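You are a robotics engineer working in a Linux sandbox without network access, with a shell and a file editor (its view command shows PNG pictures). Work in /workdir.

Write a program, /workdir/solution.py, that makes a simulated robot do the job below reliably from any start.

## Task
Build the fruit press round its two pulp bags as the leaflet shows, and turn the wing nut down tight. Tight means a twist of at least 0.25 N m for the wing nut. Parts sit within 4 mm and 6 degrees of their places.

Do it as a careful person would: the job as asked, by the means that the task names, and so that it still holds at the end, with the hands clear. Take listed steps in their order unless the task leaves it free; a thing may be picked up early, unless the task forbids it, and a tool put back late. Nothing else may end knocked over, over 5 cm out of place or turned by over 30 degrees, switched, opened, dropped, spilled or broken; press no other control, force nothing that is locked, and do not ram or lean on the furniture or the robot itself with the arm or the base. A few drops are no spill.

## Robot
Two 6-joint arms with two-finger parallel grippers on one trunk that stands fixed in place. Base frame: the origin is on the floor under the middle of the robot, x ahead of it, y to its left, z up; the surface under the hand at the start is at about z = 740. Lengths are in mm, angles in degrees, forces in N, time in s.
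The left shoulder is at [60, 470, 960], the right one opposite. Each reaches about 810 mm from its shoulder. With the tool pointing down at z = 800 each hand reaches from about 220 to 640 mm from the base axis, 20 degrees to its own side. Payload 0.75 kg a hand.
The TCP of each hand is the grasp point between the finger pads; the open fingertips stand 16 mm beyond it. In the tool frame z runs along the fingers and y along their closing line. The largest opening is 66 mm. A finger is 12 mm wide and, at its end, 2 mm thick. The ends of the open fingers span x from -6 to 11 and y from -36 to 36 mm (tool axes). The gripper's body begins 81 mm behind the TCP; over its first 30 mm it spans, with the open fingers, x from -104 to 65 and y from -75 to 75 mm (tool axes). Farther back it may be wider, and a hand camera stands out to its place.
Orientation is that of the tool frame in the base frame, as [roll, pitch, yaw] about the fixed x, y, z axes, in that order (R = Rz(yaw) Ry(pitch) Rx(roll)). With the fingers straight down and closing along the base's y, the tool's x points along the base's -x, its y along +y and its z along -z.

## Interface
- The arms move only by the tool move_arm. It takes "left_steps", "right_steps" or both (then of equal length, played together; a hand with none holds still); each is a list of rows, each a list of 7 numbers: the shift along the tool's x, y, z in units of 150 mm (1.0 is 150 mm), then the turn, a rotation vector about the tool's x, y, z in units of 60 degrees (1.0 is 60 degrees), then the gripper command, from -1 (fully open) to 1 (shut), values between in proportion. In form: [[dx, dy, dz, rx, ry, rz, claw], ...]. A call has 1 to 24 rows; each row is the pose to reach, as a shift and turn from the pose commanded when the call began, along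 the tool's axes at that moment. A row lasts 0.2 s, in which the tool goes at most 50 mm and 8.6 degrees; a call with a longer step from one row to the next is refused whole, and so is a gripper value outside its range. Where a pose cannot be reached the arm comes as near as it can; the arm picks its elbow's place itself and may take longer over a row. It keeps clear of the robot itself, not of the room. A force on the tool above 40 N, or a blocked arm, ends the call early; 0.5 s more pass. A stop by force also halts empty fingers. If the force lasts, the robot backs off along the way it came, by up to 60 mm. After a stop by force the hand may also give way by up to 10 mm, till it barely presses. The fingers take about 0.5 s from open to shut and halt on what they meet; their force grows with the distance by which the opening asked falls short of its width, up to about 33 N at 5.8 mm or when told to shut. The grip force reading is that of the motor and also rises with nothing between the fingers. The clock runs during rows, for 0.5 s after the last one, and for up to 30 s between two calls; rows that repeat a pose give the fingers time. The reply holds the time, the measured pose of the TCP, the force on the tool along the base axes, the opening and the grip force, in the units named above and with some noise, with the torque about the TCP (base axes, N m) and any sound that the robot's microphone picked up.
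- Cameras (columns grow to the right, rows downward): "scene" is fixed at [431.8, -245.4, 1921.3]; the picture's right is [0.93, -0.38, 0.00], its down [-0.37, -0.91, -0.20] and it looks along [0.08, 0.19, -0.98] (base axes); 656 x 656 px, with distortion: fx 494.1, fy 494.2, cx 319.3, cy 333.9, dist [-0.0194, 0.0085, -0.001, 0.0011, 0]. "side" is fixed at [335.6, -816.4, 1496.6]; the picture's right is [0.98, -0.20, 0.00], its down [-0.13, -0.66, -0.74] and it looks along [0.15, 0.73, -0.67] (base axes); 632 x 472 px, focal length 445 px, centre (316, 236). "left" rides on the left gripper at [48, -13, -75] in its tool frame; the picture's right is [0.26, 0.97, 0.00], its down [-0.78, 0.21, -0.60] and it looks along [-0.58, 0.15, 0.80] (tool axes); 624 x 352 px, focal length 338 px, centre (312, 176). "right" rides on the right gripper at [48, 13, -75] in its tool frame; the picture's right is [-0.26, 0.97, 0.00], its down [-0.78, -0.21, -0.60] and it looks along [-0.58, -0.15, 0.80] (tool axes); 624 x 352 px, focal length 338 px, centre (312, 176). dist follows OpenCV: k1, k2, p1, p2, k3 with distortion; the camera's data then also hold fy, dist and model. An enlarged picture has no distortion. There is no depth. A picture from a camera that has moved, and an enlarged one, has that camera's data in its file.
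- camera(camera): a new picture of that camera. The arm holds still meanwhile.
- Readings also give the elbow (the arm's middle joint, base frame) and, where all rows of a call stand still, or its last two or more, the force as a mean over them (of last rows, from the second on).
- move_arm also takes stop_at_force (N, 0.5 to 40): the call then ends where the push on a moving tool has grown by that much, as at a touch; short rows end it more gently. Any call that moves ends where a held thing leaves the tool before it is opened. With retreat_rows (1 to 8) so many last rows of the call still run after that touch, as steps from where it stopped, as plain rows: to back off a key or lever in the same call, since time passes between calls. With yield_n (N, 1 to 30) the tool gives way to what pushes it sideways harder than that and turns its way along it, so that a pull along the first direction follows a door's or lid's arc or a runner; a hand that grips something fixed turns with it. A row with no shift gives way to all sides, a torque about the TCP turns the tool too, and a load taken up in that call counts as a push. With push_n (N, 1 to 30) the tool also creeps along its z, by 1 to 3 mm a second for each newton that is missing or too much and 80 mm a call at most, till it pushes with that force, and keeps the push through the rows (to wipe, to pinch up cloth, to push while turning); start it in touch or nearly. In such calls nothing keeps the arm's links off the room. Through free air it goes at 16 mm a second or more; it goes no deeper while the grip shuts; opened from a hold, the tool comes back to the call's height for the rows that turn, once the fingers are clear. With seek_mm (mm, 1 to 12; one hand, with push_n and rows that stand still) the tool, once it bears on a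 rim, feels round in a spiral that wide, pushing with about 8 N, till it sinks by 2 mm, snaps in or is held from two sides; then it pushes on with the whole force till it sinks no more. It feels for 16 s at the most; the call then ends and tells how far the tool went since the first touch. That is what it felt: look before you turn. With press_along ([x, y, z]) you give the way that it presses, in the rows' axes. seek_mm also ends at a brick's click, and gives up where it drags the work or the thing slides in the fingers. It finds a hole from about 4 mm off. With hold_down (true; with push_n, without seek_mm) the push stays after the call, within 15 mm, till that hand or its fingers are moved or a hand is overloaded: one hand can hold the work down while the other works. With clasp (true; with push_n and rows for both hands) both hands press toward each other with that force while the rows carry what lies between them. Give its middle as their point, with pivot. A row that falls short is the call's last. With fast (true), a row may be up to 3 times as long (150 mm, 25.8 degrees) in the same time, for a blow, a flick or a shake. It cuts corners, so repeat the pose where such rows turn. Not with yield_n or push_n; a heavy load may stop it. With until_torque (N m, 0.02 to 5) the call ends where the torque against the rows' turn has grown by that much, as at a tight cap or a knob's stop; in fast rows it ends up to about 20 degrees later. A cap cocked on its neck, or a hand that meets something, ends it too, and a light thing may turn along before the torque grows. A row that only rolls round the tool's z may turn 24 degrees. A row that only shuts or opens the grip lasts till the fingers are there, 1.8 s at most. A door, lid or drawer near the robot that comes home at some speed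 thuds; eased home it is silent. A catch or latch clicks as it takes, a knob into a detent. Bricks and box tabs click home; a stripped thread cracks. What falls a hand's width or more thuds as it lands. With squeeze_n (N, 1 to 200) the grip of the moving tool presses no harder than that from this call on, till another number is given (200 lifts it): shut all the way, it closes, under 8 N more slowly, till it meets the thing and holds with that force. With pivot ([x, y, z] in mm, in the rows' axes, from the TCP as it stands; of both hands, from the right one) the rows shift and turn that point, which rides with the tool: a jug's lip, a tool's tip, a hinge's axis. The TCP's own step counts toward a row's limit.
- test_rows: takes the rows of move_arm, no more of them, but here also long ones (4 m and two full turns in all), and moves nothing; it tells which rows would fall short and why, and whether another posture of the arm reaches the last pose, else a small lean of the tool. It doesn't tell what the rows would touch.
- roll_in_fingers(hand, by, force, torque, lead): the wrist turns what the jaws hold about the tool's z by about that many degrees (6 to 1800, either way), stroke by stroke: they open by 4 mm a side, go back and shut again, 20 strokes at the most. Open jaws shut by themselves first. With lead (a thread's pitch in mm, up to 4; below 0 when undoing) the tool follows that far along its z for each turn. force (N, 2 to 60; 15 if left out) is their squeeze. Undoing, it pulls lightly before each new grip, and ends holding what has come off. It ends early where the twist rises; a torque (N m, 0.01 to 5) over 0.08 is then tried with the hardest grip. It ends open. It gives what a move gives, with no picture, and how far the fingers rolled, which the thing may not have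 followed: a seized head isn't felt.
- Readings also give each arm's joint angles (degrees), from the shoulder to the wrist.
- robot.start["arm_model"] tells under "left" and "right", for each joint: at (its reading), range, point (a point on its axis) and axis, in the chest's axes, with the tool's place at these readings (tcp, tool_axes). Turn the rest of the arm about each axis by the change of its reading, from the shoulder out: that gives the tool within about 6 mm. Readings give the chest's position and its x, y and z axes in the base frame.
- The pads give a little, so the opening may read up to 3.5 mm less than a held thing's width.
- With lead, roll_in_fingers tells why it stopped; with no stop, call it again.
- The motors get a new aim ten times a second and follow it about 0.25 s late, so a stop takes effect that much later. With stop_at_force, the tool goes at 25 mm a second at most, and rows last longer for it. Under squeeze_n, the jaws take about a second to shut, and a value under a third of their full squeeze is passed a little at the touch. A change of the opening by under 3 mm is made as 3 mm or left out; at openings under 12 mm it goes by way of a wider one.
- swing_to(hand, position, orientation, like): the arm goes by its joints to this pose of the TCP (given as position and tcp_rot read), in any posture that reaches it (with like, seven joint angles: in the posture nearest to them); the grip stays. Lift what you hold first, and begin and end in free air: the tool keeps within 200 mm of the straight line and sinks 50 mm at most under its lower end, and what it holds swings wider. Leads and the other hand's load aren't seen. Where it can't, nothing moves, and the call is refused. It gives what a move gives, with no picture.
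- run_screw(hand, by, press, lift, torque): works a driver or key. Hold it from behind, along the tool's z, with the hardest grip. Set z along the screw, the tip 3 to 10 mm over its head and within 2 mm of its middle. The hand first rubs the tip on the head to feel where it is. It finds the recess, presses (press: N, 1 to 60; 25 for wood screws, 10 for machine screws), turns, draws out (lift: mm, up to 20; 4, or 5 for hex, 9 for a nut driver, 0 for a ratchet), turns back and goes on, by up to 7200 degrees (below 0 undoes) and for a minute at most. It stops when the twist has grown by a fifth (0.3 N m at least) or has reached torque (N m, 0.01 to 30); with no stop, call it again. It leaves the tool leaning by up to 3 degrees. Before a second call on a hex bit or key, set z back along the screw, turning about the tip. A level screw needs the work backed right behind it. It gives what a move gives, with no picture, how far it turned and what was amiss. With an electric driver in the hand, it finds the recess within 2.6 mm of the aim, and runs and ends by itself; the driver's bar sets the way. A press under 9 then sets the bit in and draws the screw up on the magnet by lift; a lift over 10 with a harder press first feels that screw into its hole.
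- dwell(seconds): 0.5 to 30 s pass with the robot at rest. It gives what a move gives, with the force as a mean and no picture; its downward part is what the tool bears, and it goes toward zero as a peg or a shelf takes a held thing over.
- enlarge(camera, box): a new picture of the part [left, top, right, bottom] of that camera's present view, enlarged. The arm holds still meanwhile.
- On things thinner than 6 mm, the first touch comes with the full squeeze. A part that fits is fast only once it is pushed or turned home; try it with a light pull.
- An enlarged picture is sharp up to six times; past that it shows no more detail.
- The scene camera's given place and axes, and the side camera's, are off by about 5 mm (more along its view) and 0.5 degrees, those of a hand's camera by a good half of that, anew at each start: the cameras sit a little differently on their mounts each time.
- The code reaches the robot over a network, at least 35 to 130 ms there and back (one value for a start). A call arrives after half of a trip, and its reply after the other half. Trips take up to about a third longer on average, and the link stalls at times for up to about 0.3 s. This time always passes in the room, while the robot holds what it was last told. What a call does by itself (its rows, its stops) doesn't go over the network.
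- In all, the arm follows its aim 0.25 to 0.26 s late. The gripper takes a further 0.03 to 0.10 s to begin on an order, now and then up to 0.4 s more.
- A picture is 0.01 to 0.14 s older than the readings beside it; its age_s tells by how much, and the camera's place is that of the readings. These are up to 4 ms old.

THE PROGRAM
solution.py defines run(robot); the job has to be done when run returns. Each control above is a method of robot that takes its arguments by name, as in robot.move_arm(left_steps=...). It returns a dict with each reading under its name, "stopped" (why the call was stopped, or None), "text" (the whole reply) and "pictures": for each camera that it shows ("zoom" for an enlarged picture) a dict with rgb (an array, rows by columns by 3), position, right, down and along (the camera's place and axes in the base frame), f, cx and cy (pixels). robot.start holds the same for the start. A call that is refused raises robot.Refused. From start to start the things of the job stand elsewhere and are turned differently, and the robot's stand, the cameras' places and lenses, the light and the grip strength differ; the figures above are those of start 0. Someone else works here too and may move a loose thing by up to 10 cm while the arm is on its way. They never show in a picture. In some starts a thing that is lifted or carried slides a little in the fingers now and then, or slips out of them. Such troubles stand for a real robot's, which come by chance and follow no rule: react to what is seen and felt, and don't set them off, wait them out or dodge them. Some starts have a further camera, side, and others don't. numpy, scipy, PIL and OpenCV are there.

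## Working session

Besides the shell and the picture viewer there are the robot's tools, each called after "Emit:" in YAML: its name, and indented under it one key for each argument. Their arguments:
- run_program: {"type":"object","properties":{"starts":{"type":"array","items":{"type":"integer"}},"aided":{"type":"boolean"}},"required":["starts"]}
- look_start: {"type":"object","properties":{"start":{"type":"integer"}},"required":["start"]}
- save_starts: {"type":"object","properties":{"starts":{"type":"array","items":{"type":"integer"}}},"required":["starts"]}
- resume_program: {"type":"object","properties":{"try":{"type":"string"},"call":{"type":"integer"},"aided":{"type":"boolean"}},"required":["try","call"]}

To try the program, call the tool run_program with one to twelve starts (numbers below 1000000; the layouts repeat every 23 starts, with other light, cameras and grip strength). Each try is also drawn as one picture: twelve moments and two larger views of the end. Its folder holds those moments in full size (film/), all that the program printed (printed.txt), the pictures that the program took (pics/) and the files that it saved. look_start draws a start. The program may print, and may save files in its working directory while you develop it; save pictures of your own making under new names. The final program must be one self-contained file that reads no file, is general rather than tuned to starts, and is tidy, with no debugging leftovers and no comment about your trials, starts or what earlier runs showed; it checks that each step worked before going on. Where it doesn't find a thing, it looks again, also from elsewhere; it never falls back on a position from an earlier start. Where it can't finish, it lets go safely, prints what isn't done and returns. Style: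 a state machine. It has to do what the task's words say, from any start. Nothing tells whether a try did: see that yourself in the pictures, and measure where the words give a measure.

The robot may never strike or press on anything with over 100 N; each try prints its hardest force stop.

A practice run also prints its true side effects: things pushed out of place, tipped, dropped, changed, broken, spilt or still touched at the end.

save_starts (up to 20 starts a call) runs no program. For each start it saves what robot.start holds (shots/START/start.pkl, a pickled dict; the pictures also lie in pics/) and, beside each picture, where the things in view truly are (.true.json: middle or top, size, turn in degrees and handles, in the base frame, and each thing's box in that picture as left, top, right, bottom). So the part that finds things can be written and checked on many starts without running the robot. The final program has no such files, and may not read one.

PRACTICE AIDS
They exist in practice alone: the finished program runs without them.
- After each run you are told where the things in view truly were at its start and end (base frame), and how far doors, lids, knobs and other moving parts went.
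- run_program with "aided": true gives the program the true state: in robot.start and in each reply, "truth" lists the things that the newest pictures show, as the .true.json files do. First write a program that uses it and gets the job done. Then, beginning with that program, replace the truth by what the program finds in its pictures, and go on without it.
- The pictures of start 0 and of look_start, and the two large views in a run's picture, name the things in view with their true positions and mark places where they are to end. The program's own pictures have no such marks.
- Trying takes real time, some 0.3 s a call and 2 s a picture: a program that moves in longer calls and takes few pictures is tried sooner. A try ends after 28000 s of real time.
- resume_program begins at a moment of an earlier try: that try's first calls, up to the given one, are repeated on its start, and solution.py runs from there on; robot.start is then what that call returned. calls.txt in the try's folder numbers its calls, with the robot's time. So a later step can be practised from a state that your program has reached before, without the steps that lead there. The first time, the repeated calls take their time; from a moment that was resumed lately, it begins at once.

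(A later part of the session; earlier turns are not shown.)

```bash
cd /workdir && sed -n 85,140p src/50_planner.py; cat src/52_nudging.py src/55_leaflet.py src/60_cell.py
```

```text
                return Way(shifts[live[i]], angles[live[i], [0, 4, 7], posture], scores[i])
    return None


def passable(arm, corners, obstacles):
    """Whether the arm stays clear between postures; near the ends it may be as close as it is there."""
    q = np.vstack([np.linspace(a, b, int(np.abs(b - a).max() / 3) + 2) for a, b in zip(corners, corners[1:])])
    room = arm.room(q, obstacles)
    along = np.append(0, np.cumsum(np.abs(np.diff(q, axis=0)) @ [8, 8, 6, 2, 3, 1]))
    needed = [end - 2 + 0.08 * np.maximum(far - 150, 0) for end, far in ((room[0], along), (room[-1], along[-1] - along))]
    return (room >= np.minimum(26, np.minimum(*needed))).all() and ((q > LOWEST) & (q < HIGHEST)).all()


def clearings(arm, q, obstacles):
    """Postures near q, with more room, that the arm reaches without coming closer to anything."""
    steps = np.random.default_rng(0).normal(size=(90, 6)) * [7, 6, 9, 9, 9, 9] + 9 * LIFT
    room = arm.room(q + steps[:, None] * np.linspace(0, 1, 6)[:, None], obstacles, 60)
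    return q + steps[ranked(np.where(room.min(1) > np.minimum(room[:, 0] - 2, 26), room.mean(1), -np.inf), 4)]


def route(arm, goal, obstacles):
    """Postures through which the arm can swing to the readings goal; None if none are found."""
    start, middle, random = arm.q, (arm.q + goal) / 2, np.random.default_rng(0)

    def detours():
        yield []
        yield from ([q + up * LIFT] for up in (8, 16, 28) for q in (start, goal, middle))
        yield from ([start + a * LIFT, goal + b * LIFT] for a, b in ((8, 8), (16, 16), (6, 20), (20, 6), (28, 28)))
        ends = list(itertools.product(clearings(arm, start, obstacles), clearings(arm, goal, obstacles)))
        yield from ends
        for scatter in (0, 1, 1, 1):
            yield from ([a, middle + 25 * LIFT + scatter * random.normal(size=6) * [18, 12, 18, 25, 25, 25], b] for a, b in ends)

    return next(([*vias, goal] for vias in detours()
                 if all(abs(q[4]) > 12 for q in vias) and passable(arm, [start, *vias, goal], obstacles)), None)


def viewpoint(arm, eyes, target, worth, obstacles, upright=0.0):
    """The readings for the best place of the arm's camera to look at a target. worth rates the eyes;
    upright is the merit of a picture in which tall things show between the fingers."""
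    along = unit(target - eyes)
    right = unit(np.cross(along, Z + 0.01 * X))
    cameras = pose(np.stack([right, np.cross(along, right), along], -1), eyes)
    rolls = np.arange(0, 360, 20)
    q = arm.calibration.joints(cameras[:, None] @ turn(Z, rolls) @ inv(arm.calibration.mount))
    scores = comfort(q) - 0.01 * np.abs(np.nan_to_num(q - arm.q)).max(-1) - 2 * (q[..., 2] < 36)
    scores += upright * np.abs(heading(rolls)[:, :1])
    for eye, usable in enumerate(np.isfinite(scores).any((1, 2))):
        scores[eye] += worth(eyes[eye]) if usable else 0
    best = q.reshape(-1, 6)[ranked(scores.ravel(), 400)]
    for some in np.array_split(best, 10):
        for q in some[arm.room(some, obstacles + GROUND) > 24]:
            return q
    return None




# ---------------------------------------------------------------- planning to move a part with the fingertips

FINGERTIP, HOVER = np.array([5.5, 0, 16]), 7.0
# Parts under this weight may be dragged along the bench by their top, and passed to and fro.
LIGHT = 0.06
# Standing a bag up: how far the fingertips have drawn and sunk, and how hard they draw and press down.
TIPPING = np.array([(0, 2, 0, 8), (7, 2, 2, 8), (28, 2, 2, 8), (35, 2, 0, 8), (70, 2, 0, 8), (84, -8, 0, 0)])
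MAT_COLUMN = Solids.prism(MAT_OUTLINE, 0, 2000)


class Nudge(Taking):
    """How the fingertips move a part without holding it. They come to it like in a Taking, go on by the
    shift touch, make a level stroke, and leave it at the pose outcome."""

    def __init__(self, arm, part, tool, opening, q, score, touch, stroke, outcome):
        super().__init__(arm, part, inv(part.pose) @ tool, None, opening, 0.0, q, score)
        self.touch, self.stroke, self.outcome = touch, stroke, outcome
        self.tips = outcome[2, :3] @ part.pose[2, :3] < 0.7


def flats(part):
    """Spots on a part, with their normals, that are wide enough for a fingertip."""
    spots, normals = apply(part.pose, part.kind.points), part.kind.normals @ part.pose[:3, :3].T
    around = 7 * unit(np.cross(normals[:, None], np.vstack([np.eye(3), -np.eye(3)])))
    wide = part.solids.distance((spots - 3 * normals)[:, None] + around, 1).max(1) < 0
    return spots[wide], normals[wide]


def handholds(part, count=14):
    """Spots far apart, with their normals, to drag a part by its top or to push it by its side."""
    if fallen(part):
        axis = part.pose[:3, 2]
        return [(part.middle + 19.5 * Z, Z), (part.middle + 43 * axis, axis), (part.middle - 43 * axis, -axis)]
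    spots, normals = flats(part)
    height = GROUND.distance(spots)
    good = (((normals[:, 2] > 0.65) & (part.kind.weight < LIGHT))
            | ((normals[:, 2] > -0.65) & (normals[:, 2] < 0.3) & (height > 11) & (height < 28)))
    spots, normals, chosen = spots[good], normals[good], [0][:good.sum()]
    while len(chosen) < min(count, len(spots)):
        chosen.append(np.linalg.norm(spots[:, None] - spots[chosen], axis=2).min(1).argmax())
    return zip(spots[chosen], normals[chosen])


def slides(part, spot, strokes, swerving, steps=8):
    """A part's poses (stroke, step) while a fingertip that sticks to a spot on it makes straight strokes."""
    gyration = 0.72 * ((part.points - part.middle)[:, :2] ** 2).sum(1).max()
    poses = [part.pose + np.zeros((len(strokes), 1, 1))]
    for step in range(steps):
        contact = spot + strokes * step / steps
        lever = (contact - poses[-1][:, :3, 3]) * [1, 1, 0]
        spin = swerving * np.cross(lever, strokes / steps)[:, 2] / (gyration + (lever ** 2).sum(1))
        poses.append(shift(contact + strokes / steps) @ turn(Z, np.degrees(spin)) @ shift(-contact) @ poses[-1])
    return np.stack(poses[1:], 1)


def unhindered(part, poses, obstacles):
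    """Whether a part can go through the poses (last stack axis) without running into the obstacles."""
    sunk = np.minimum(obstacles.distance(apply(part.pose, part.kind.dots), 0), 0)
    return (obstacles.distance(apply(poses, part.kind.dots), 0) - sunk).min((-1, -2)) > -1.5


def stroking(arm, part, spot, normal, strokes, outcomes, obstacles):
    """For each stroke the best Nudge, if any, by which the fingers make it from a spot on a part.
    They are shut, or else spread across a fallen bag, which would roll or swerve under one fingertip."""
    if fallen(part):
        opening, rolls = 36.0, np.array([0, 180])
        azimuths = azimuth(part.pose[:, 2]) + np.add.outer((0, 180), (0, 18, -18, 36, -36) if normal[2] > 0.5 else [0]).ravel()
    else:
        opening, rolls = 0.0, np.array([0, 180, 90, -90])
        azimuths = azimuth(part.middle - arm.shoulder) + np.arange(-100, 101, 20)
    aims = (turn(Z, azimuths)[:, None, None] @ turn(Y, np.arange(120, 181, 12))[:, None] @ turn(Z, rolls)).reshape(-1, 4, 4)
    touch = -(HOVER + opening / 3) * normal
    tools = shift(spot - touch) @ aims @ shift(-FINGERTIP)
    scores = appraise(arm, tools[:, None], opening, obstacles + part.solids)[0]
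    tools = tools[ranked(scores + np.abs(aims[:, 2, 0]) - 2 * aims[:, :3, 2] @ normal, 24)[::1 if opening else 2]]
    for stroke, outcome in zip(strokes, outcomes):
        scores, q = appraise(arm, shift(touch + np.outer((0, 0.3, 0.65, 1), stroke)) @ tools[:, None], opening, obstacles)
        for i in ranked(scores - 0.1 * np.arange(len(tools)), 1):
            yield Nudge(arm, part, tools[i], opening, q[i], scores[i] - np.linalg.norm(stroke) / 40, touch, stroke, outcome)


def slidings(arm, part, obstacles):
    """The Nudges by which an arm can slide a part along the bench."""
    for spot, normal in handholds(part):
        on_top = normal[2] > 0.5
        ways = AROUND if on_top else heading(azimuth(-normal) + np.array([0, 18, -18, 33, -33][:5 - 2 * fallen(part)]))
        strokes = np.vstack([length * ways for length in (30, 55, 85, 120)])
        poses = slides(part, spot, strokes, not on_top and not fallen(part))
        free = unhindered(part, poses, obstacles + GROUND) & (poses[:, -1, 0, 3] > -200) & (np.abs(poses[:, -1, 1, 3]) < 540)
        yield from stroking(arm, part, spot, normal, strokes[free], poses[free, -1], obstacles)


def tippings(arm, part, obstacles):
    """The Nudges that stand a fallen bag on an end: the fingertips press on it near that end and draw it over.
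    It has to come to stand clear of the mat's edge."""
    askew, pitches, rolls = np.array(list(itertools.product((0, 18, -18, 36, -36), (58, 51, 44), (0, 180, 90, -90)))).T
    for way in np.outer((1, -1), part.pose[:3, 2])[:2 * fallen(part)]:
        ahead, up, touch = unit(way * [1, 1, 0]), unit(Z - way[2] * way), -11 * Z
        hinge, spot = part.middle + 40 * way - 19.5 * up, part.middle + 22 * way + 19.5 * up
        poses = shift(hinge) @ turn(np.cross(Z, ahead), np.linspace(0, angle_between(way, -Z), 7)) @ shift(-hinge) @ part.pose
        outside = MAT_COLUMN.distance(apply(poses[-1], part.kind.corners))
        clear = max(outside.min(), -outside.max())
        if clear > 2 and unhindered(part, shift(4 * Z) @ poses[1:], obstacles.grown(3)):
            tools = shift(spot - touch) @ pointing(azimuth(ahead) + askew, pitches, rolls) @ shift(-FINGERTIP)
            scores, q = appraise(arm, shift(touch + TIPPING[[0, 4, 5], :2] @ [ahead, -Z]) @ tools[:, None], 0.0, obstacles)
            scores = scores - np.abs(pitches - 57) / 10 - np.abs(askew) / 12 - (rolls % 180 == 0) + min(clear - 25, 0) / 4
            for i in ranked(scores, 6)[::2]:
                yield Nudge(arm, part, tools[i], 0.0, q[i], scores[i], touch, TIPPING[-1, 0] * ahead, poses[-1])


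def prospect(nudge, obstacles):
    """How handily a part will lie after a Nudge. A fallen bag should be easy to stand up even if it goes astray."""
    arm, moved = nudge.arm, Part(nudge.part.kind, nudge.outcome)
    if fallen(moved):
        level = shift(moved.middle) @ turn(Z, azimuth(moved.pose[:, 2])) @ turn(Y, 90)
        return np.mean([max((tip.score for tip in tippings(arm, Part(BAG, shift(astray) @ level), obstacles)), default=-15)
                        for astray in (0 * Z, *(12 * heading(np.arange(0, 360, 90))))]) - 15
    ease = np.sort(pick_options(arm, moved, obstacles, *SQUARE[0])[0] + Grasps.of(moved.kind).merits)[-40:].clip(-12).mean()
    return (ease + obstacles.distance(moved.points, 40).mean() / 4 - 10 * pinned(moved, obstacles)
            - max(np.linalg.norm(moved.middle - arm.shoulder) - 600, 0) / 8)


def plan_nudging(arms, parts, job, values, surroundings, failures):
    """The Nudge after which one of the parts is best to be taken, or else lies most handily; None if there is none."""
    nudges = [nudge for part in parts for arm in arms if np.linalg.norm(part.middle - arm.shoulder) < 830
              for sort in (tippings, slidings) for nudge in sort(arm, part, surroundings(part))]
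    distinct = {}
    for nudge in nudges:
        nudge.score -= 7 * likeness(nudge.tool, failures)
    for nudge in sorted(nudges, key=lambda nudge: nudge.score):
        distinct[tuple((twist(nudge.outcome @ inv(nudge.part.pose) @ shift(nudge.part.middle)) / 14).round())] = nudge
    ranking = sorted(distinct.values(), key=lambda nudge: -nudge.score - prospect(nudge, surroundings(nudge.part)) - 50 * nudge.tips)
    possible = [nudge for nudge in ranking[:25] if nudge.find_way(surroundings(nudge.part))]
    return next((nudge for nudge in possible[:10] if fallen(nudge.part)
                 or plan_picking(arms, [Part(job.kind, nudge.outcome)], job, values,
                                 lambda _: surroundings(nudge.part), [], SQUARE)), next(iter(possible), None))


def plan_adjusting(arms, part, goal, obstacles):
    """The best Nudge that drags a part in the press by its top to a goal close by; None if there is none.
    From its trailing end, a tall part is least likely to tip."""
    spots, normals = flats(part)
    nudges, way = [], unit((goal[:3, 3] - part.middle) * [1, 1, 0])
    for spot in spots[normals[:, 2] > 0.9]:
        stroke = (apply(goal @ inv(part.pose), spot[None]) - spot) * [1, 1, 0]
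        outcomes = shift(stroke) @ part.pose
        left = np.linalg.norm(apply(outcomes[0] - goal, part.kind.corners)[:, :2], axis=1).max()
        for nudge in (nudge for arm in arms for nudge in stroking(arm, part, spot, Z, stroke, outcomes, obstacles)):
            nudge.score -= 2 * left + (spot - part.middle) @ way / 8
            nudges.append(nudge)
    return next((nudge for nudge in sorted(nudges, key=lambda nudge: -nudge.score)[:10] if nudge.find_way(obstacles)), None)


# ---------------------------------------------------------------- the leaflet

def about_spindle(angle, radius, height):
    return turn(Z, angle) @ shift((radius, 0, height))


LEAFLET = [
    Job(SLEEVE, about_spindle(0, 0, 858), 164, [(3, 0), (25, -1.5), (50, -4)], 0.8),
    *(Job(STAVE, about_spindle(angle, 58.3, 852), 27, [(2, 0), (12, -1), (16, -3)], 0.7)
      for angle in (18, -18, 54, -54, 90, -90, 126, -126, 162, -162)),
    Job(HOOP, about_spindle(0, 0, 907), 15, [(0, 0), (4, -1), (8, -2)], 0.8),
    *(Job(BAG, about_spindle(angle, 31.2, 861), 99, [(28, 0), (36, -1), (48, -3)], 1.0) for angle in (0, 180)),
    *(Job(BOARD, about_spindle(angle, 30.2, 915), 13, [(1, 0), (4, -1), (7, -2.5)], 0.8) for angle in (90, -90)),
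    *(Job(BLOCK, about_spindle(angle, 21.5, 938), 3, [(0, 0)], 0.8) for angle in (0, 180)),
    Job(PLATE, about_spindle(0, 0, 956), 32, [(0, 0), (5, -1)], 0.8),
    Job(NUT, about_spindle(np.arange(0, 180, 30), 0, 987.2), 8, [(2, 0)], 0.6),
]


# ---------------------------------------------------------------- the bench as the robot knows it

# Where the left camera looks at the bench from, and at what (base frame); the right one mirrors it.
LOOKOUTS = np.array([
    [(400, 170, 1090), (540, 20, 800)], [(500, 270, 1050), (540, 50, 790)], [(300, 120, 1030), (470, 40, 780)],
    [(400, 290, 1050), (370, 100, 755)], [(330, 260, 1050), (400, 420, 755)], [(470, 330, 1050), (610, 450, 755)],
    [(540, 400, 1030), (630, 220, 755)]], float)
UNKNOWN = Solids.box((-300, 400), (-620, 620), (TABLE, 890))
CLEAR_FIT = 0.5


class Cell:
    """The two arms, the scene camera, and the parts that lie loose or are built in, the base first."""

    def __init__(self, robot):
        self.robot, self.arms = robot, [Arm(robot, hand) for hand in HANDS]
        self.loose, self.built, self.stands = [], [Part(BASE, np.eye(4))], RACK_SOLID
        self.scene = self.close_up = None

    @property
    def press(self):
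        return self.built[0].pose

    @property
    def cover(self):
        return RACK_SOLID + bodies(self.built)

    def other(self, arm):
        return self.arms[arm is self.arms[0]]

    def obstacles(self, but=None):
        return self.stands + bodies(part for part in self.loose + self.built if part is not but)

    # Moving

    def go(self, arm, q, extra=Solids()):
        """Swings an arm to the readings q, clear of everything; tells whether there was a way."""
        other = self.other(arm)
        extra = extra + other.solids() + (other.held.solids if other.load else Solids())
        stops = route(arm, q, self.obstacles() + GROUND + extra)
        if stops:
            arm.swing(*stops)
        return stops is not None

    def park(self, arm, extra=Solids()):
        if not arm.parked and not self.go(arm, PARKED, extra):
            raise Trouble(f"the {arm.hand} arm has no way back")

    def travel(self, arm, q, later=(), extra=Solids()):
        """Swings an arm to the readings q; parks the other if it is in the way of this or of later postures."""
        other = self.other(arm)
        if arm.room(np.array([q, *later]), other.solids()).min() < 25 or not self.go(arm, q, extra):
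            self.park(other, extra)
            if not self.go(arm, q, extra):
                raise Trouble(f"the {arm.hand} arm finds no way to its work")

    # Looking

    def zoom(self, point, half, cover=Solids()):
        """An enlarged view from the scene camera that reaches half mm to each side of a point."""
        whole = self.robot.start["pictures"]["scene"]
        local = apply(inv(self.scene), point[None])[0] / [1, 1, whole["f"]]
        half, size = half / local[2], np.array(whole["rgb"].shape[1::-1])
        middle = np.clip(local[:2] / local[2] + (whole["cx"], whole["cy"]), half, size - half)
        picture = self.robot.enlarge(camera="scene", box=[*map(float, middle - half), *map(float, middle + half)])
        view = View.of(picture["pictures"]["zoom"], self.scene, cover)
        view.doubt = spread([0.6, 0.6, 1.5, 0.03, 0.03, 0.1])
        return view

    def find_press(self):
        """Clears the view and sets up the world frame."""
        for arm in self.arms:
            arm.swing(PARKED)
        height, width = self.robot.start["pictures"]["scene"]["rgb"].shape[:2]
        picture = self.robot.enlarge(camera="scene", box=[0, 0, width, height])["pictures"]["zoom"]
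        base = find_kit(picture)
        self.scene, self.stands = base @ camera_pose(picture), RACK_SOLID + FURNITURE + TRUNK.at(base)
        for arm in self.arms:
            arm.calibration.base = base

    def overhead(self):
        tiles = [self.zoom(np.array([x, y, MAT]), 205) for y in (-420, -140, 140, 420) for x in (-130, 120)]
        top = View.overhead(tiles, (-300, 290), (-640, 640))
        before, top.doubt = top.T, spread([12, 12, 8, 0.5, 0.5, 0.6])
        if not locate_camera(top, self.built):
            raise Trouble("the scene camera does not show the press clearly")
        self.scene = top.T @ inv(before) @ self.scene
        return top

    def press_zoom(self, cover):
        """An enlarged view of the press. The first places that view for good; later ones follow the press
        if it has been pushed."""
        view = self.zoom(890 * Z, 140, cover)
        if not self.close_up:
            locate_camera(view, self.built)
            self.close_up = view.T, view.doubt
        view.T, view.doubt = self.close_up[0], np.zeros((6, 6))
        for sigma, coarse in ((1.5, (3, 2)), (18, (16, 10, 6, 3, 2))):
            fit = Fit(BASE.edges, self.press, [view], self.press, spread([sigma, sigma, 0.01, 0.01, 0.01, sigma / 2]),
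                      bodies(self.built[1:]), BASE.core).solve(coarse, count=240, keep=2)
            if fit.count < 40 or fit.quality > 0.7:
                break
        if fit.count >= 40 and fit.quality > 0.7 and np.linalg.norm(fit.d) > 0.7:
            push = fit.pose @ inv(self.press)
            for part in self.built:
                part.pose = push @ part.pose
        view.doubt = self.close_up[1]
        return view

    def look_round(self, arm, lookouts):
        """Views of the bench from near some lookouts; each calibrates the arm further."""
        views, missed = [], []
        near = np.array(list(itertools.product((0, -35, -70), (0, 35, -35), (0, -30))), float)
        for eye, target in lookouts:
            q = viewpoint(arm, eye + near, target, lambda place: -np.linalg.norm(place - eye) / 25, self.obstacles() + UNKNOWN)
            if q is not None and self.go(arm, q, UNKNOWN):
                arm.glide(arm.calibration.tool(q) @ shift(4 * Z))
                views.append(arm.picture())
                missed += [views[-1]] * (not arm.calibrate(views[-1], self.built))
        self.park(arm, UNKNOWN)
        for view in missed:
            arm.calibrate(view, self.built)
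        if len(arm.calibration.sightings) < 3:
            raise Trouble(f"the {arm.hand} camera does not show the press clearly")
        return views

    def survey(self, offset, spot=None):
        """Finds the loose parts anew, all over the bench or round a spot; offset shifts the lookouts."""
        for arm in self.arms:
            self.park(arm)
        if self.close_up:
            self.press_zoom(Solids())
        top = self.overhead()
        if not self.close_up:
            self.press_zoom(Solids())
        lookouts = np.array([apply(arm.calibration.base, (LOOKOUTS + [offset, 0 * offset]) * [1, SIDE[arm.hand], 1])
                             for arm in self.arms])
        wanted = np.ones(lookouts.shape[:2], bool)
        if spot is not None:
            eyes, targets = lookouts[:, :, 0], lookouts[:, :, 1]
            cost = angle_between(targets - eyes, spot - eyes) + np.linalg.norm(spot - eyes, axis=2) / 10
            wanted = cost <= np.sort(cost, None)[3]
            targets += (spot - targets) * 0.6
        views = [view for arm, some, chosen in zip(self.arms, lookouts, wanted) for view in self.look_round(arm, some[chosen])]
        self.loose = Finder(top, views, self.built).find(self.loose)

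    def watch(self, arm, points, cover, keep_off, extra=Solids()):
        """Brings an arm's camera to where it sees most of some points, well clear of keep_off."""
        target, elevations = points.mean(0), np.radians([25, 40, 55, 70])
        ways = (AROUND[:, None] * np.cos(elevations)[:, None] + np.outer(np.sin(elevations), Z)).reshape(-1, 3)

        def worth(eye):
            return (12 * (1 - cover.hide(points, eye).mean()) - np.linalg.norm(eye - target) / 40
                    - 4 * abs(unit(eye - target)[2] - 0.7))

        q = viewpoint(arm, target + np.vstack([200 * ways, 260 * ways, 330 * ways]), target, worth,
                      self.obstacles() + keep_off + extra, 1.5)
        if q is not None:
            arm.set_jaws(FULL_OPENING)
            if self.go(arm, q, extra):
                arm.glide(arm.calibration.tool(q) @ shift(3 * Z))

    def press_views(self, load=Solids()):
        """Views of the press from all cameras that face it, placed by the fixed things in them."""
        views = [self.press_zoom(Solids.union(arm.solids() for arm in self.arms).grown(2) + load)]
        views[0].cover = Solids.union(arm.solids() for arm in self.arms).grown(2)
        for arm in self.arms:
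            camera = arm.tool @ arm.calibration.mount
            if angle_between(camera[:3, 2], 900 * Z - camera[:3, 3]) < 75 and not arm.parked:
                views.append(arm.picture(self.other(arm).solids()))
                arm.calibrate(views[-1], self.built, load)
        return views

    def measure(self, part, views, frame, sigmas, wide, cover, others=()):
        """The part as the views show it. Beforehand it is known to within sigmas along a frame's axes;
        if it does not show there, it is sought at some other poses and within wide."""
        def fit(start, scatter, coarse, count):
            fit = Fit(part.kind.edges, start, views, frame, spread(scatter), cover, part.kind.core).solve(coarse, count=count)
            return Part(part.kind, fit.pose, fit.quality / part.kind.contrast)

        best = fit(part.pose, sigmas, (4, 3, 2), 240)
        for search in [*((T, sigmas, (4, 3, 2), 240) for T in others), (part.pose, wide, (10, 6, 4, 3, 2), 960)]:
            if best.quality < 0.68:
                seen = fit(*search)
                best = seen if seen.quality > best.quality + (0.09 if best.quality > CLEAR_FIT else 0.03) else best
        return best
```

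```bash
cd /workdir && cat src/70_skills.py
```

```text
# ---------------------------------------------------------------- handling parts

# How far off a part may be at first and at worst: on the bench, in the other hand, in the jaws, in the press.
ON_BENCH = (2.5, 2.5, 2, 2.5, 2.5, 3), (10, 10, 4, 6, 6, 12)
OFFERED = (2, 2, 2, 2.5, 2.5, 2.5), (6, 6, 6, 10, 10, 10)
IN_JAWS = (2.5, 1.5, 2.5, 3, 4, 3), (7, 3, 7, 9, 18, 9)
JUST_SEEN = (1.5, 1.5, 1.5, 1.5, 2, 1.5), (5, 3, 5, 5, 15, 5)
IN_PLACE = (2, 2, 2, 2, 2, 3), (7, 7, 14, 10, 10, 10)
# How far off a part may be that has slipped in the jaws, and a stave in its slot.
ASTRAY, LEANING = (8, 2, 8, 5, 7, 5), (1.5, 1.5, 0.5, 1.5, 1.5, 2)
# How far a bag drifts away from the hand as it drops into the press.
DRIFT = 1.2
# The parts that can be shifted once they lie in the press, and the misfit up to which a part sits well.
SHIFTABLE, WELL = (BAG, BOARD, BLOCK), 0.7


def check_hold(arm):
    """Makes sure that the load is still between the jaws."""
    if arm.opening < 4:
        kind = arm.load.kind
        arm.hold(None)
        raise Trouble(f"the {kind.name} has left the {arm.hand} hand")


def close_in(cell, taking, sigmas, cover):
    """From the outer end of its way in, an arm comes up to the part, measuring it as it goes.
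    The farther the part seems to be from where it was, the more clearly it has to show."""
    arm, part, views = taking.arm, taking.part, []
    guess, obstacles = Part(part.kind, part.pose), cell.obstacles(part)
    for offset in taking.way.shifts[::-1]:
        arm.glide(shift(offset) @ taking.tool)
        views.append(arm.picture(cover))
        views[-1].doubt = Calibration.SCATTER
        seen = cell.measure(guess, views, shift(guess.middle), *sigmas, obstacles)
        found = seen.quality > CLEAR_FIT + np.interp(np.linalg.norm(seen.middle - guess.middle), (10, 20), (0, 0.2))
        if found:
            part.pose = seen.pose
    if not found:
        raise Trouble(f"the {part.kind.name} is not where it was")
    if (obstacles + cover).gap(hand_points(taking.tool, taking.opening), HAND_BALLS[:, 3], 0).min() < -4:
        raise Trouble(f"the {part.kind.name} lies otherwise than it seemed")
    arm.settle(shift(taking.way.shifts[0]) @ taking.tool, PAD, 3.0, 3, 1.0)
    arm.glide(taking.tool, pace=10)


def take(cell, taking, sigmas, cover):
    """An arm closes in on the part and grips it."""
    arm, part = taking.arm, taking.part
    close_in(cell, taking, sigmas, cover)
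    arm.settle(taking.tool, PAD, 1.5, 2)
    if np.linalg.norm(arm.miss(taking.tool, PAD)) > 7:
        raise Trouble(f"the {arm.hand} hand meets something on its way to the {part.kind.name}")
    grasp = inv(part.pose) @ arm.tool
    arm.set_jaws(0)
    arm.width = taking.width
    if not -8 < arm.opening - arm.width < 9:
        raise Trouble(f"the {arm.hand} hand did not get hold of the {part.kind.name}")
    arm.hold(Part(part.kind, inv(grasp)))


def load_views(cell, arm):
    """Views of the load from the hand's own camera and from the scene camera."""
    check_hold(arm)
    other = cell.other(arm).solids()
    views = [arm.picture(other), cell.zoom(arm.held.middle, 120, (arm.solids() + other).grown(3))]
    views[0].doubt, views[1].doubt = np.zeros((6, 6)), 4 * views[1].doubt
    return views


def seat(arm, T):
    """Notes that the load is at the world pose T."""
    arm.load.pose, arm.width = inv(arm.tool) @ T, max(arm.width, arm.opening + 1)
    # A block's two sides differ by less than a picture shows; the opening tells which one the jaws hold.
    if arm.load.kind is BLOCK and (arm.opening > 22.1) != (abs(arm.load.pose[1, 2]) > 0.7):
        arm.load.pose = arm.load.pose @ turn(Y, 90)


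def look_in_hand(cell, arm, grasp=None):
    """Finds how the load sits in the jaws, which may have squared it to a grasp.
    Tells whether it shows clearly, and much as it was when they shut."""
    views, before = load_views(cell, arm), arm.load.pose
    expected = Part(arm.load.kind, arm.tool @ (before if grasp is None else inv(grasp)))
    seen = cell.measure(expected, views, arm.tool @ shift(PAD), *IN_JAWS, Solids())
    seat(arm, seen.pose if seen.quality > CLEAR_FIT else expected.pose)
    return seen.quality > CLEAR_FIT and gone(arm.tool @ before, seen.pose) < 12


def examine(cell, arm):
    """Holds the load out in two postures, and finds it however it has swivelled or slid in the jaws."""
    cell.park(cell.other(arm))
    tools, q = plan_showing(arm, cell.obstacles())
    cell.travel(arm, q)
    views = []
    for tool in tools:
        before = arm.tool
        arm.glide(tool, spin=7)
        for view in views:
            view.move(arm.tool @ inv(before))
        views += load_views(cell, arm)
    kind, pad = arm.load.kind, arm.tool @ shift(PAD)
    fits = {angle: Fit(kind.edges, pad @ turn(Y, angle) @ inv(pad) @ arm.held.pose, views, pad, spread(ASTRAY),
                       body=kind.core).solve((6, 4, 3, 2), count=480, keep=2) for angle in range(-180, 180, 15)}
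    worth = {fit: fit.merit - 0.2 * fit.count - abs(angle) / 25 for angle, fit in fits.items()
             if HAND_SOLID.distance(apply(inv(arm.tool) @ fit.pose, kind.dots), 0).min() > -3}
    best = max(worth, key=worth.get, default=None)
    if not best or best.quality < CLEAR_FIT * kind.contrast:
        raise Trouble(f"the {kind.name} does not show clearly in the hand")
    seat(arm, best.pose)


def back_off(cell, arm, liked, extra=Solids()):
    """Moves an arm, with its load, out of a tight spot."""
    way = way_out(arm, arm.tool, arm.q, arm.opening, cell.obstacles() + extra, liked, arm.load)
    try:
        arm.glide(*(way.outward(arm.tool) if way else [shift(50 * unit(liked[0])) @ arm.tool]))
    except OutOfReach:
        arm.swing(arm.q + 7 * LIFT)


def pick(cell, taking):
    """Picks a part up; tells whether it sits in the jaws as planned."""
    arm = taking.arm
    arm.set_jaws(taking.opening)
    cell.travel(arm, taking.way.q[-1], taking.way.q)
    take(cell, taking, ON_BENCH, cell.other(arm).solids())
    cell.loose.remove(taking.part)
    back_off(cell, arm, [Z])
    return look_in_hand(cell, arm, taking.grasp)


def hover(cell, nudge, sigmas):
    """Brings the fingertips to just off the part."""
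    arm = nudge.arm
    arm.set_jaws(nudge.opening)
    cell.travel(arm, nudge.way.q[-1], nudge.way.q)
    close_in(cell, nudge, sigmas, cell.other(arm).solids())
    arm.settle(nudge.tool, FINGERTIP, 1.5, 2)


def drag(nudge, stroke, tolerance):
    """Touches the part and makes a stroke, aiming farther and farther till the fingertips have got there."""
    arm, force = nudge.arm, -5 * Z * (unit(nudge.touch)[2] < -0.5)
    arm.glide(shift(nudge.touch) @ nudge.tool, pace=6, forces=force)
    aim = there = shift(stroke) @ arm.tool
    for _ in range(10):
        arm.glide(aim, pace=6 if aim is there else 50, forces=force)
        miss = arm.miss(there, FINGERTIP) * [1, 1, 0]
        if np.linalg.norm(miss) < tolerance:
            break
        aim = shift(-miss.clip(-10, 10)) @ aim
    arm.glide(arm.tool, forces=force)
    arm.glide(arm.tool, shift(-nudge.touch) @ arm.tool, forces=0 * Z)


def nudge_part(cell, nudge):
    """Slides a part along the bench, or stands it up."""
    arm, part = nudge.arm, nudge.part
    change, axes = nudge.outcome @ inv(part.pose), [unit(nudge.stroke), -Z]
    hover(cell, nudge, ON_BENCH)
    if nudge.tips:
        arm.glide(*shift(nudge.touch + TIPPING[:, :2] @ axes) @ nudge.tool, pace=7.5, forces=TIPPING[:, 2:] @ axes)
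    else:
        drag(nudge, nudge.stroke, 6.0)
    part.pose, part.quality = change @ part.pose, 0.0
    back_off(cell, arm, backward(arm.tool))


def adjust(cell, nudge, goal):
    """Drags a part in the press to its goal."""
    hover(cell, nudge, IN_PLACE)
    tip = apply(nudge.tool, FINGERTIP[None])
    drag(nudge, (apply(goal @ inv(nudge.part.pose), tip) - tip)[0] * [1, 1, 0], 0.8)
    back_off(cell, nudge.arm, backward(nudge.arm.tool))


def hand_over(cell, giver, q, taking):
    """The giver holds its load out at the readings q, and the other arm takes it; tells whether it sits as planned."""
    taker = taking.arm
    if giver.room(q, taker.solids()) < 25:
        cell.park(taker)
    cell.travel(giver, q)
    giver.glide(giver.calibration.tool(q))
    if not look_in_hand(cell, giver):
        raise Trouble(f"the {giver.load.kind.name} has moved in the hand")
    taking.part.pose = giver.held.pose
    taker.set_jaws(taking.opening)
    if not cell.go(taker, taking.way.q[-1]):
        raise Trouble(f"the {taker.hand} arm finds no way to the other hand")
    try:
        take(cell, taking, OFFERED, giver.solids())
    finally:
        giver.load.pose = inv(giver.tool) @ taking.part.pose
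    giver.hold(None)
    giver.set_jaws(giver.width + 2 * STAND_OFF)
    back_off(cell, giver, backward(giver.tool)[1:], taker.solids() + taker.held.solids)
    taker.glide(taker.tool)
    return look_in_hand(cell, taker, taking.grasp)


def measure_load(cell, arm, sigmas):
    """Finds the load next to the press, so that the arm's readings tell where it is; gives the views."""
    check_hold(arm)
    views = cell.press_views(arm.held.solids)
    seen = cell.measure(arm.held, views, arm.tool @ shift(PAD), *sigmas, cell.cover)
    if seen.quality < CLEAR_FIT:
        raise Trouble(f"the {seen.kind.name} does not show clearly in the hand")
    arm.load.pose = inv(arm.tool) @ seen.pose
    return views


def standing_out(cell, views, cover):
    """The directions from the spindle to the staves, first to the one whose top stands out farthest."""
    def reach(stave):
        others = cover + bodies(part for part in cell.built if part is not stave)
        fit = Fit(STAVE.edges, stave.pose, views, shift(stave.middle), spread(LEANING), others, STAVE.core)
        corners = apply(inv(cell.press) @ fit.solve((4, 3, 2), count=240).pose, STAVE.corners)
        return np.hypot(*corners[corners[:, 2] > stave.middle[2], :2].T).max()

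    staves = sorted((part for part in cell.built if part.kind is STAVE), key=reach, reverse=True)
    return [unit((stave.middle - cell.press[:3, 3]) * [1, 1, 0]) for stave in staves]


def gather_staves(arm, tool, way, beyond):
    """Brings the hoop down tilted, outside of the stave in the direction way, draws that stave inward,
    and levels the hoop over the others. With the tool at tool, the hoop would be in its place."""
    middle = (tool @ arm.load.pose)[:3, 3]
    for tilt, offset, height in ((6, 4.5, 26), (6, 4.5, 16), (6, -beyond, 16), (0, -beyond, 10)):
        T = shift(middle + offset * way + height * Z) @ turn(np.cross(Z, way), tilt) @ shift(-middle) @ tool
        arm.glide(T, pace=5, spin=2, free=tilt > 0)
        if tilt:
            arm.settle(T, arm.load.middle, 1.3, 2, 0.6)


def let_go(arm, putting):
    arm.hold(None)
    arm.set_jaws(arm.width + 2 * LET_GO)
    arm.glide(*putting.way_back.outward(arm.tool))


def put(cell, arm, job, putting, placed):
    """Sets the load into its place, trying again where it catches, and lets it go; placed is the part there."""
    kind, other, place = job.kind, cell.other(arm), inv(cell.press) @ putting.goal
    foot = -np.ptp(apply(place, kind.corners)[:, 2]) / 2 * place[2, :3]

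    def tool_at(height, offset=0.0):
        return shift(height * Z + offset) @ cell.press @ place @ inv(arm.load.pose)

    def load_point(point):
        return apply(arm.load.pose, point[None])[0]

    sweep = [*putting.way_in.q, *putting.way_back.q]
    poised = Part(kind, shift(job.poised * Z) @ putting.goal)
    cell.travel(arm, putting.way_in.q[-1], sweep)
    edges = poised.edges.points
    cell.watch(other, edges[np.argsort(edges[:, 2])[:2 * len(edges) // 3]][::2],
               cell.cover + arm.solids(arm.joints(tool_at(job.poised), sweep[0])),
               Solids.union(arm.solids(q) for q in sweep) + poised.solids + arm.held.solids)
    arm.glide(tool_at(job.poised + 4, putting.way_in.shifts[1]))
    planned = arm.load.pose
    measure_load(cell, arm, IN_JAWS)
    if gone(planned, arm.load.pose) > 10:
        raise Trouble(f"the {kind.name} has moved in the hand")
    arm.glide(tool_at(job.poised + 4, putting.way_in.shifts[0]), tool_at(job.poised + 4))
    first = max(job.entry - 12, putting.drop)
    for attempt in range(6):
        views, dither = measure_load(cell, arm, JUST_SEEN), 0.4 * attempt * heading(137 * attempt)
        if kind is HOOP and attempt != 2:
            gather_staves(arm, tool_at(0), standing_out(cell, views, arm.held.solids)[attempt // 4], 0.5 * attempt)
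        else:
            arm.glide(tool_at(job.poised, dither))
            arm.settle(tool_at(job.poised, dither), load_point(foot), job.play)
        heights = np.linspace(first, putting.drop, 1 + int(np.ceil((first - putting.drop) / 45)))
        if all(arm.lower(tool_at(height, dither), load_point(foot)) for height in heights):
            measure_load(cell, arm, JUST_SEEN)
            miss = arm.miss(tool_at(putting.drop), load_point(foot))
            if miss[2] < 4 and np.hypot(*miss[:2]) < 4:
                if kind is BAG:
                    arm.settle(tool_at(putting.drop, -DRIFT * unit(arm.tool[:3, 2] * [1, 1, 0])), load_point(foot), 1.0, 2)
                placed.pose = cell.press @ place
                return let_go(arm, putting)
        arm.glide(tool_at(job.poised + 4), free=False)
    raise Trouble(f"the {kind.name} does not go into its place")


def lay_down(cell, arm):
    """Sets the load on a free spot of the mat: handily if it can, else as it hangs under the hand."""
    kind = arm.load.kind
    hanging = kind.resting(-arm.load.pose[2, :3])
    for rest in (kind.rests[0], hanging, *kind.rests[1:3], shift(15 * Z) @ hanging):
        job = laying(arm, kind, rest, cell.obstacles())
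        putting = plan_putting(arm, arm.load, arm.width, job, cell.obstacles())
        if putting:
            break
    else:
        raise Trouble(f"the {kind.name} cannot be laid down as it is held")
    tool = putting.goal @ inv(arm.load.pose)
    cell.travel(arm, putting.way_in.q[-1], putting.way_in.q)
    poised = shift(job.poised * Z) @ tool
    arm.glide(*putting.way_in.outward(poised)[::-1], poised)
    arm.glide(shift(putting.drop * Z) @ tool, pace=7, free=False)
    laid = Part(kind, shift(putting.goal[2, 3] * Z - arm.held.middle[2] * Z) @ arm.held.pose)
    cell.loose.append(laid)
    let_go(arm, putting)
    return laid


def misfit(seen, goal):
    """How far a part is off its goal, in units of what is allowed: along the level, and out of it.
    Heights show least well, and a ring may have any turn."""
    x, y, z, roll, pitch, yaw = twist(shift(-goal[:3, 3]) @ seen.pose @ pose(goal[:3, :3].T))
    yaw = 0 if seen.kind in (SLEEVE, HOOP, NUT) else abs(yaw)
    return max(np.hypot(x, y) / 4, yaw / 6), max((abs(z) - 0.7) / 4, np.hypot(roll, pitch) / 6)


def inspect(cell, part):
    """The part as it sits at or near its place in the press. While it does not seem to sit well,
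    each arm in turn takes a closer look."""
    place = inv(cell.press) @ part.pose
    others = turn(Z, np.array([30, 60, 90, 120, 150])) if part.kind is NUT else np.zeros((0, 4, 4))
    for arm in (None, *sorted(cell.arms, key=lambda arm: -arm.tool[0, 3])):
        if arm:
            cell.park(cell.other(arm), part.solids)
            cell.watch(arm, part.edges.points[::2], cell.cover, Solids(), part.solids)
        views = cell.press_views(part.solids)
        part.pose = cell.press @ place
        seen = cell.measure(part, views, shift(part.middle), *IN_PLACE, cell.cover, part.pose @ others)
        if seen.quality > CLEAR_FIT and max(misfit(seen, part.pose)) < (1 if arm else WELL):
            break
    return seen
```

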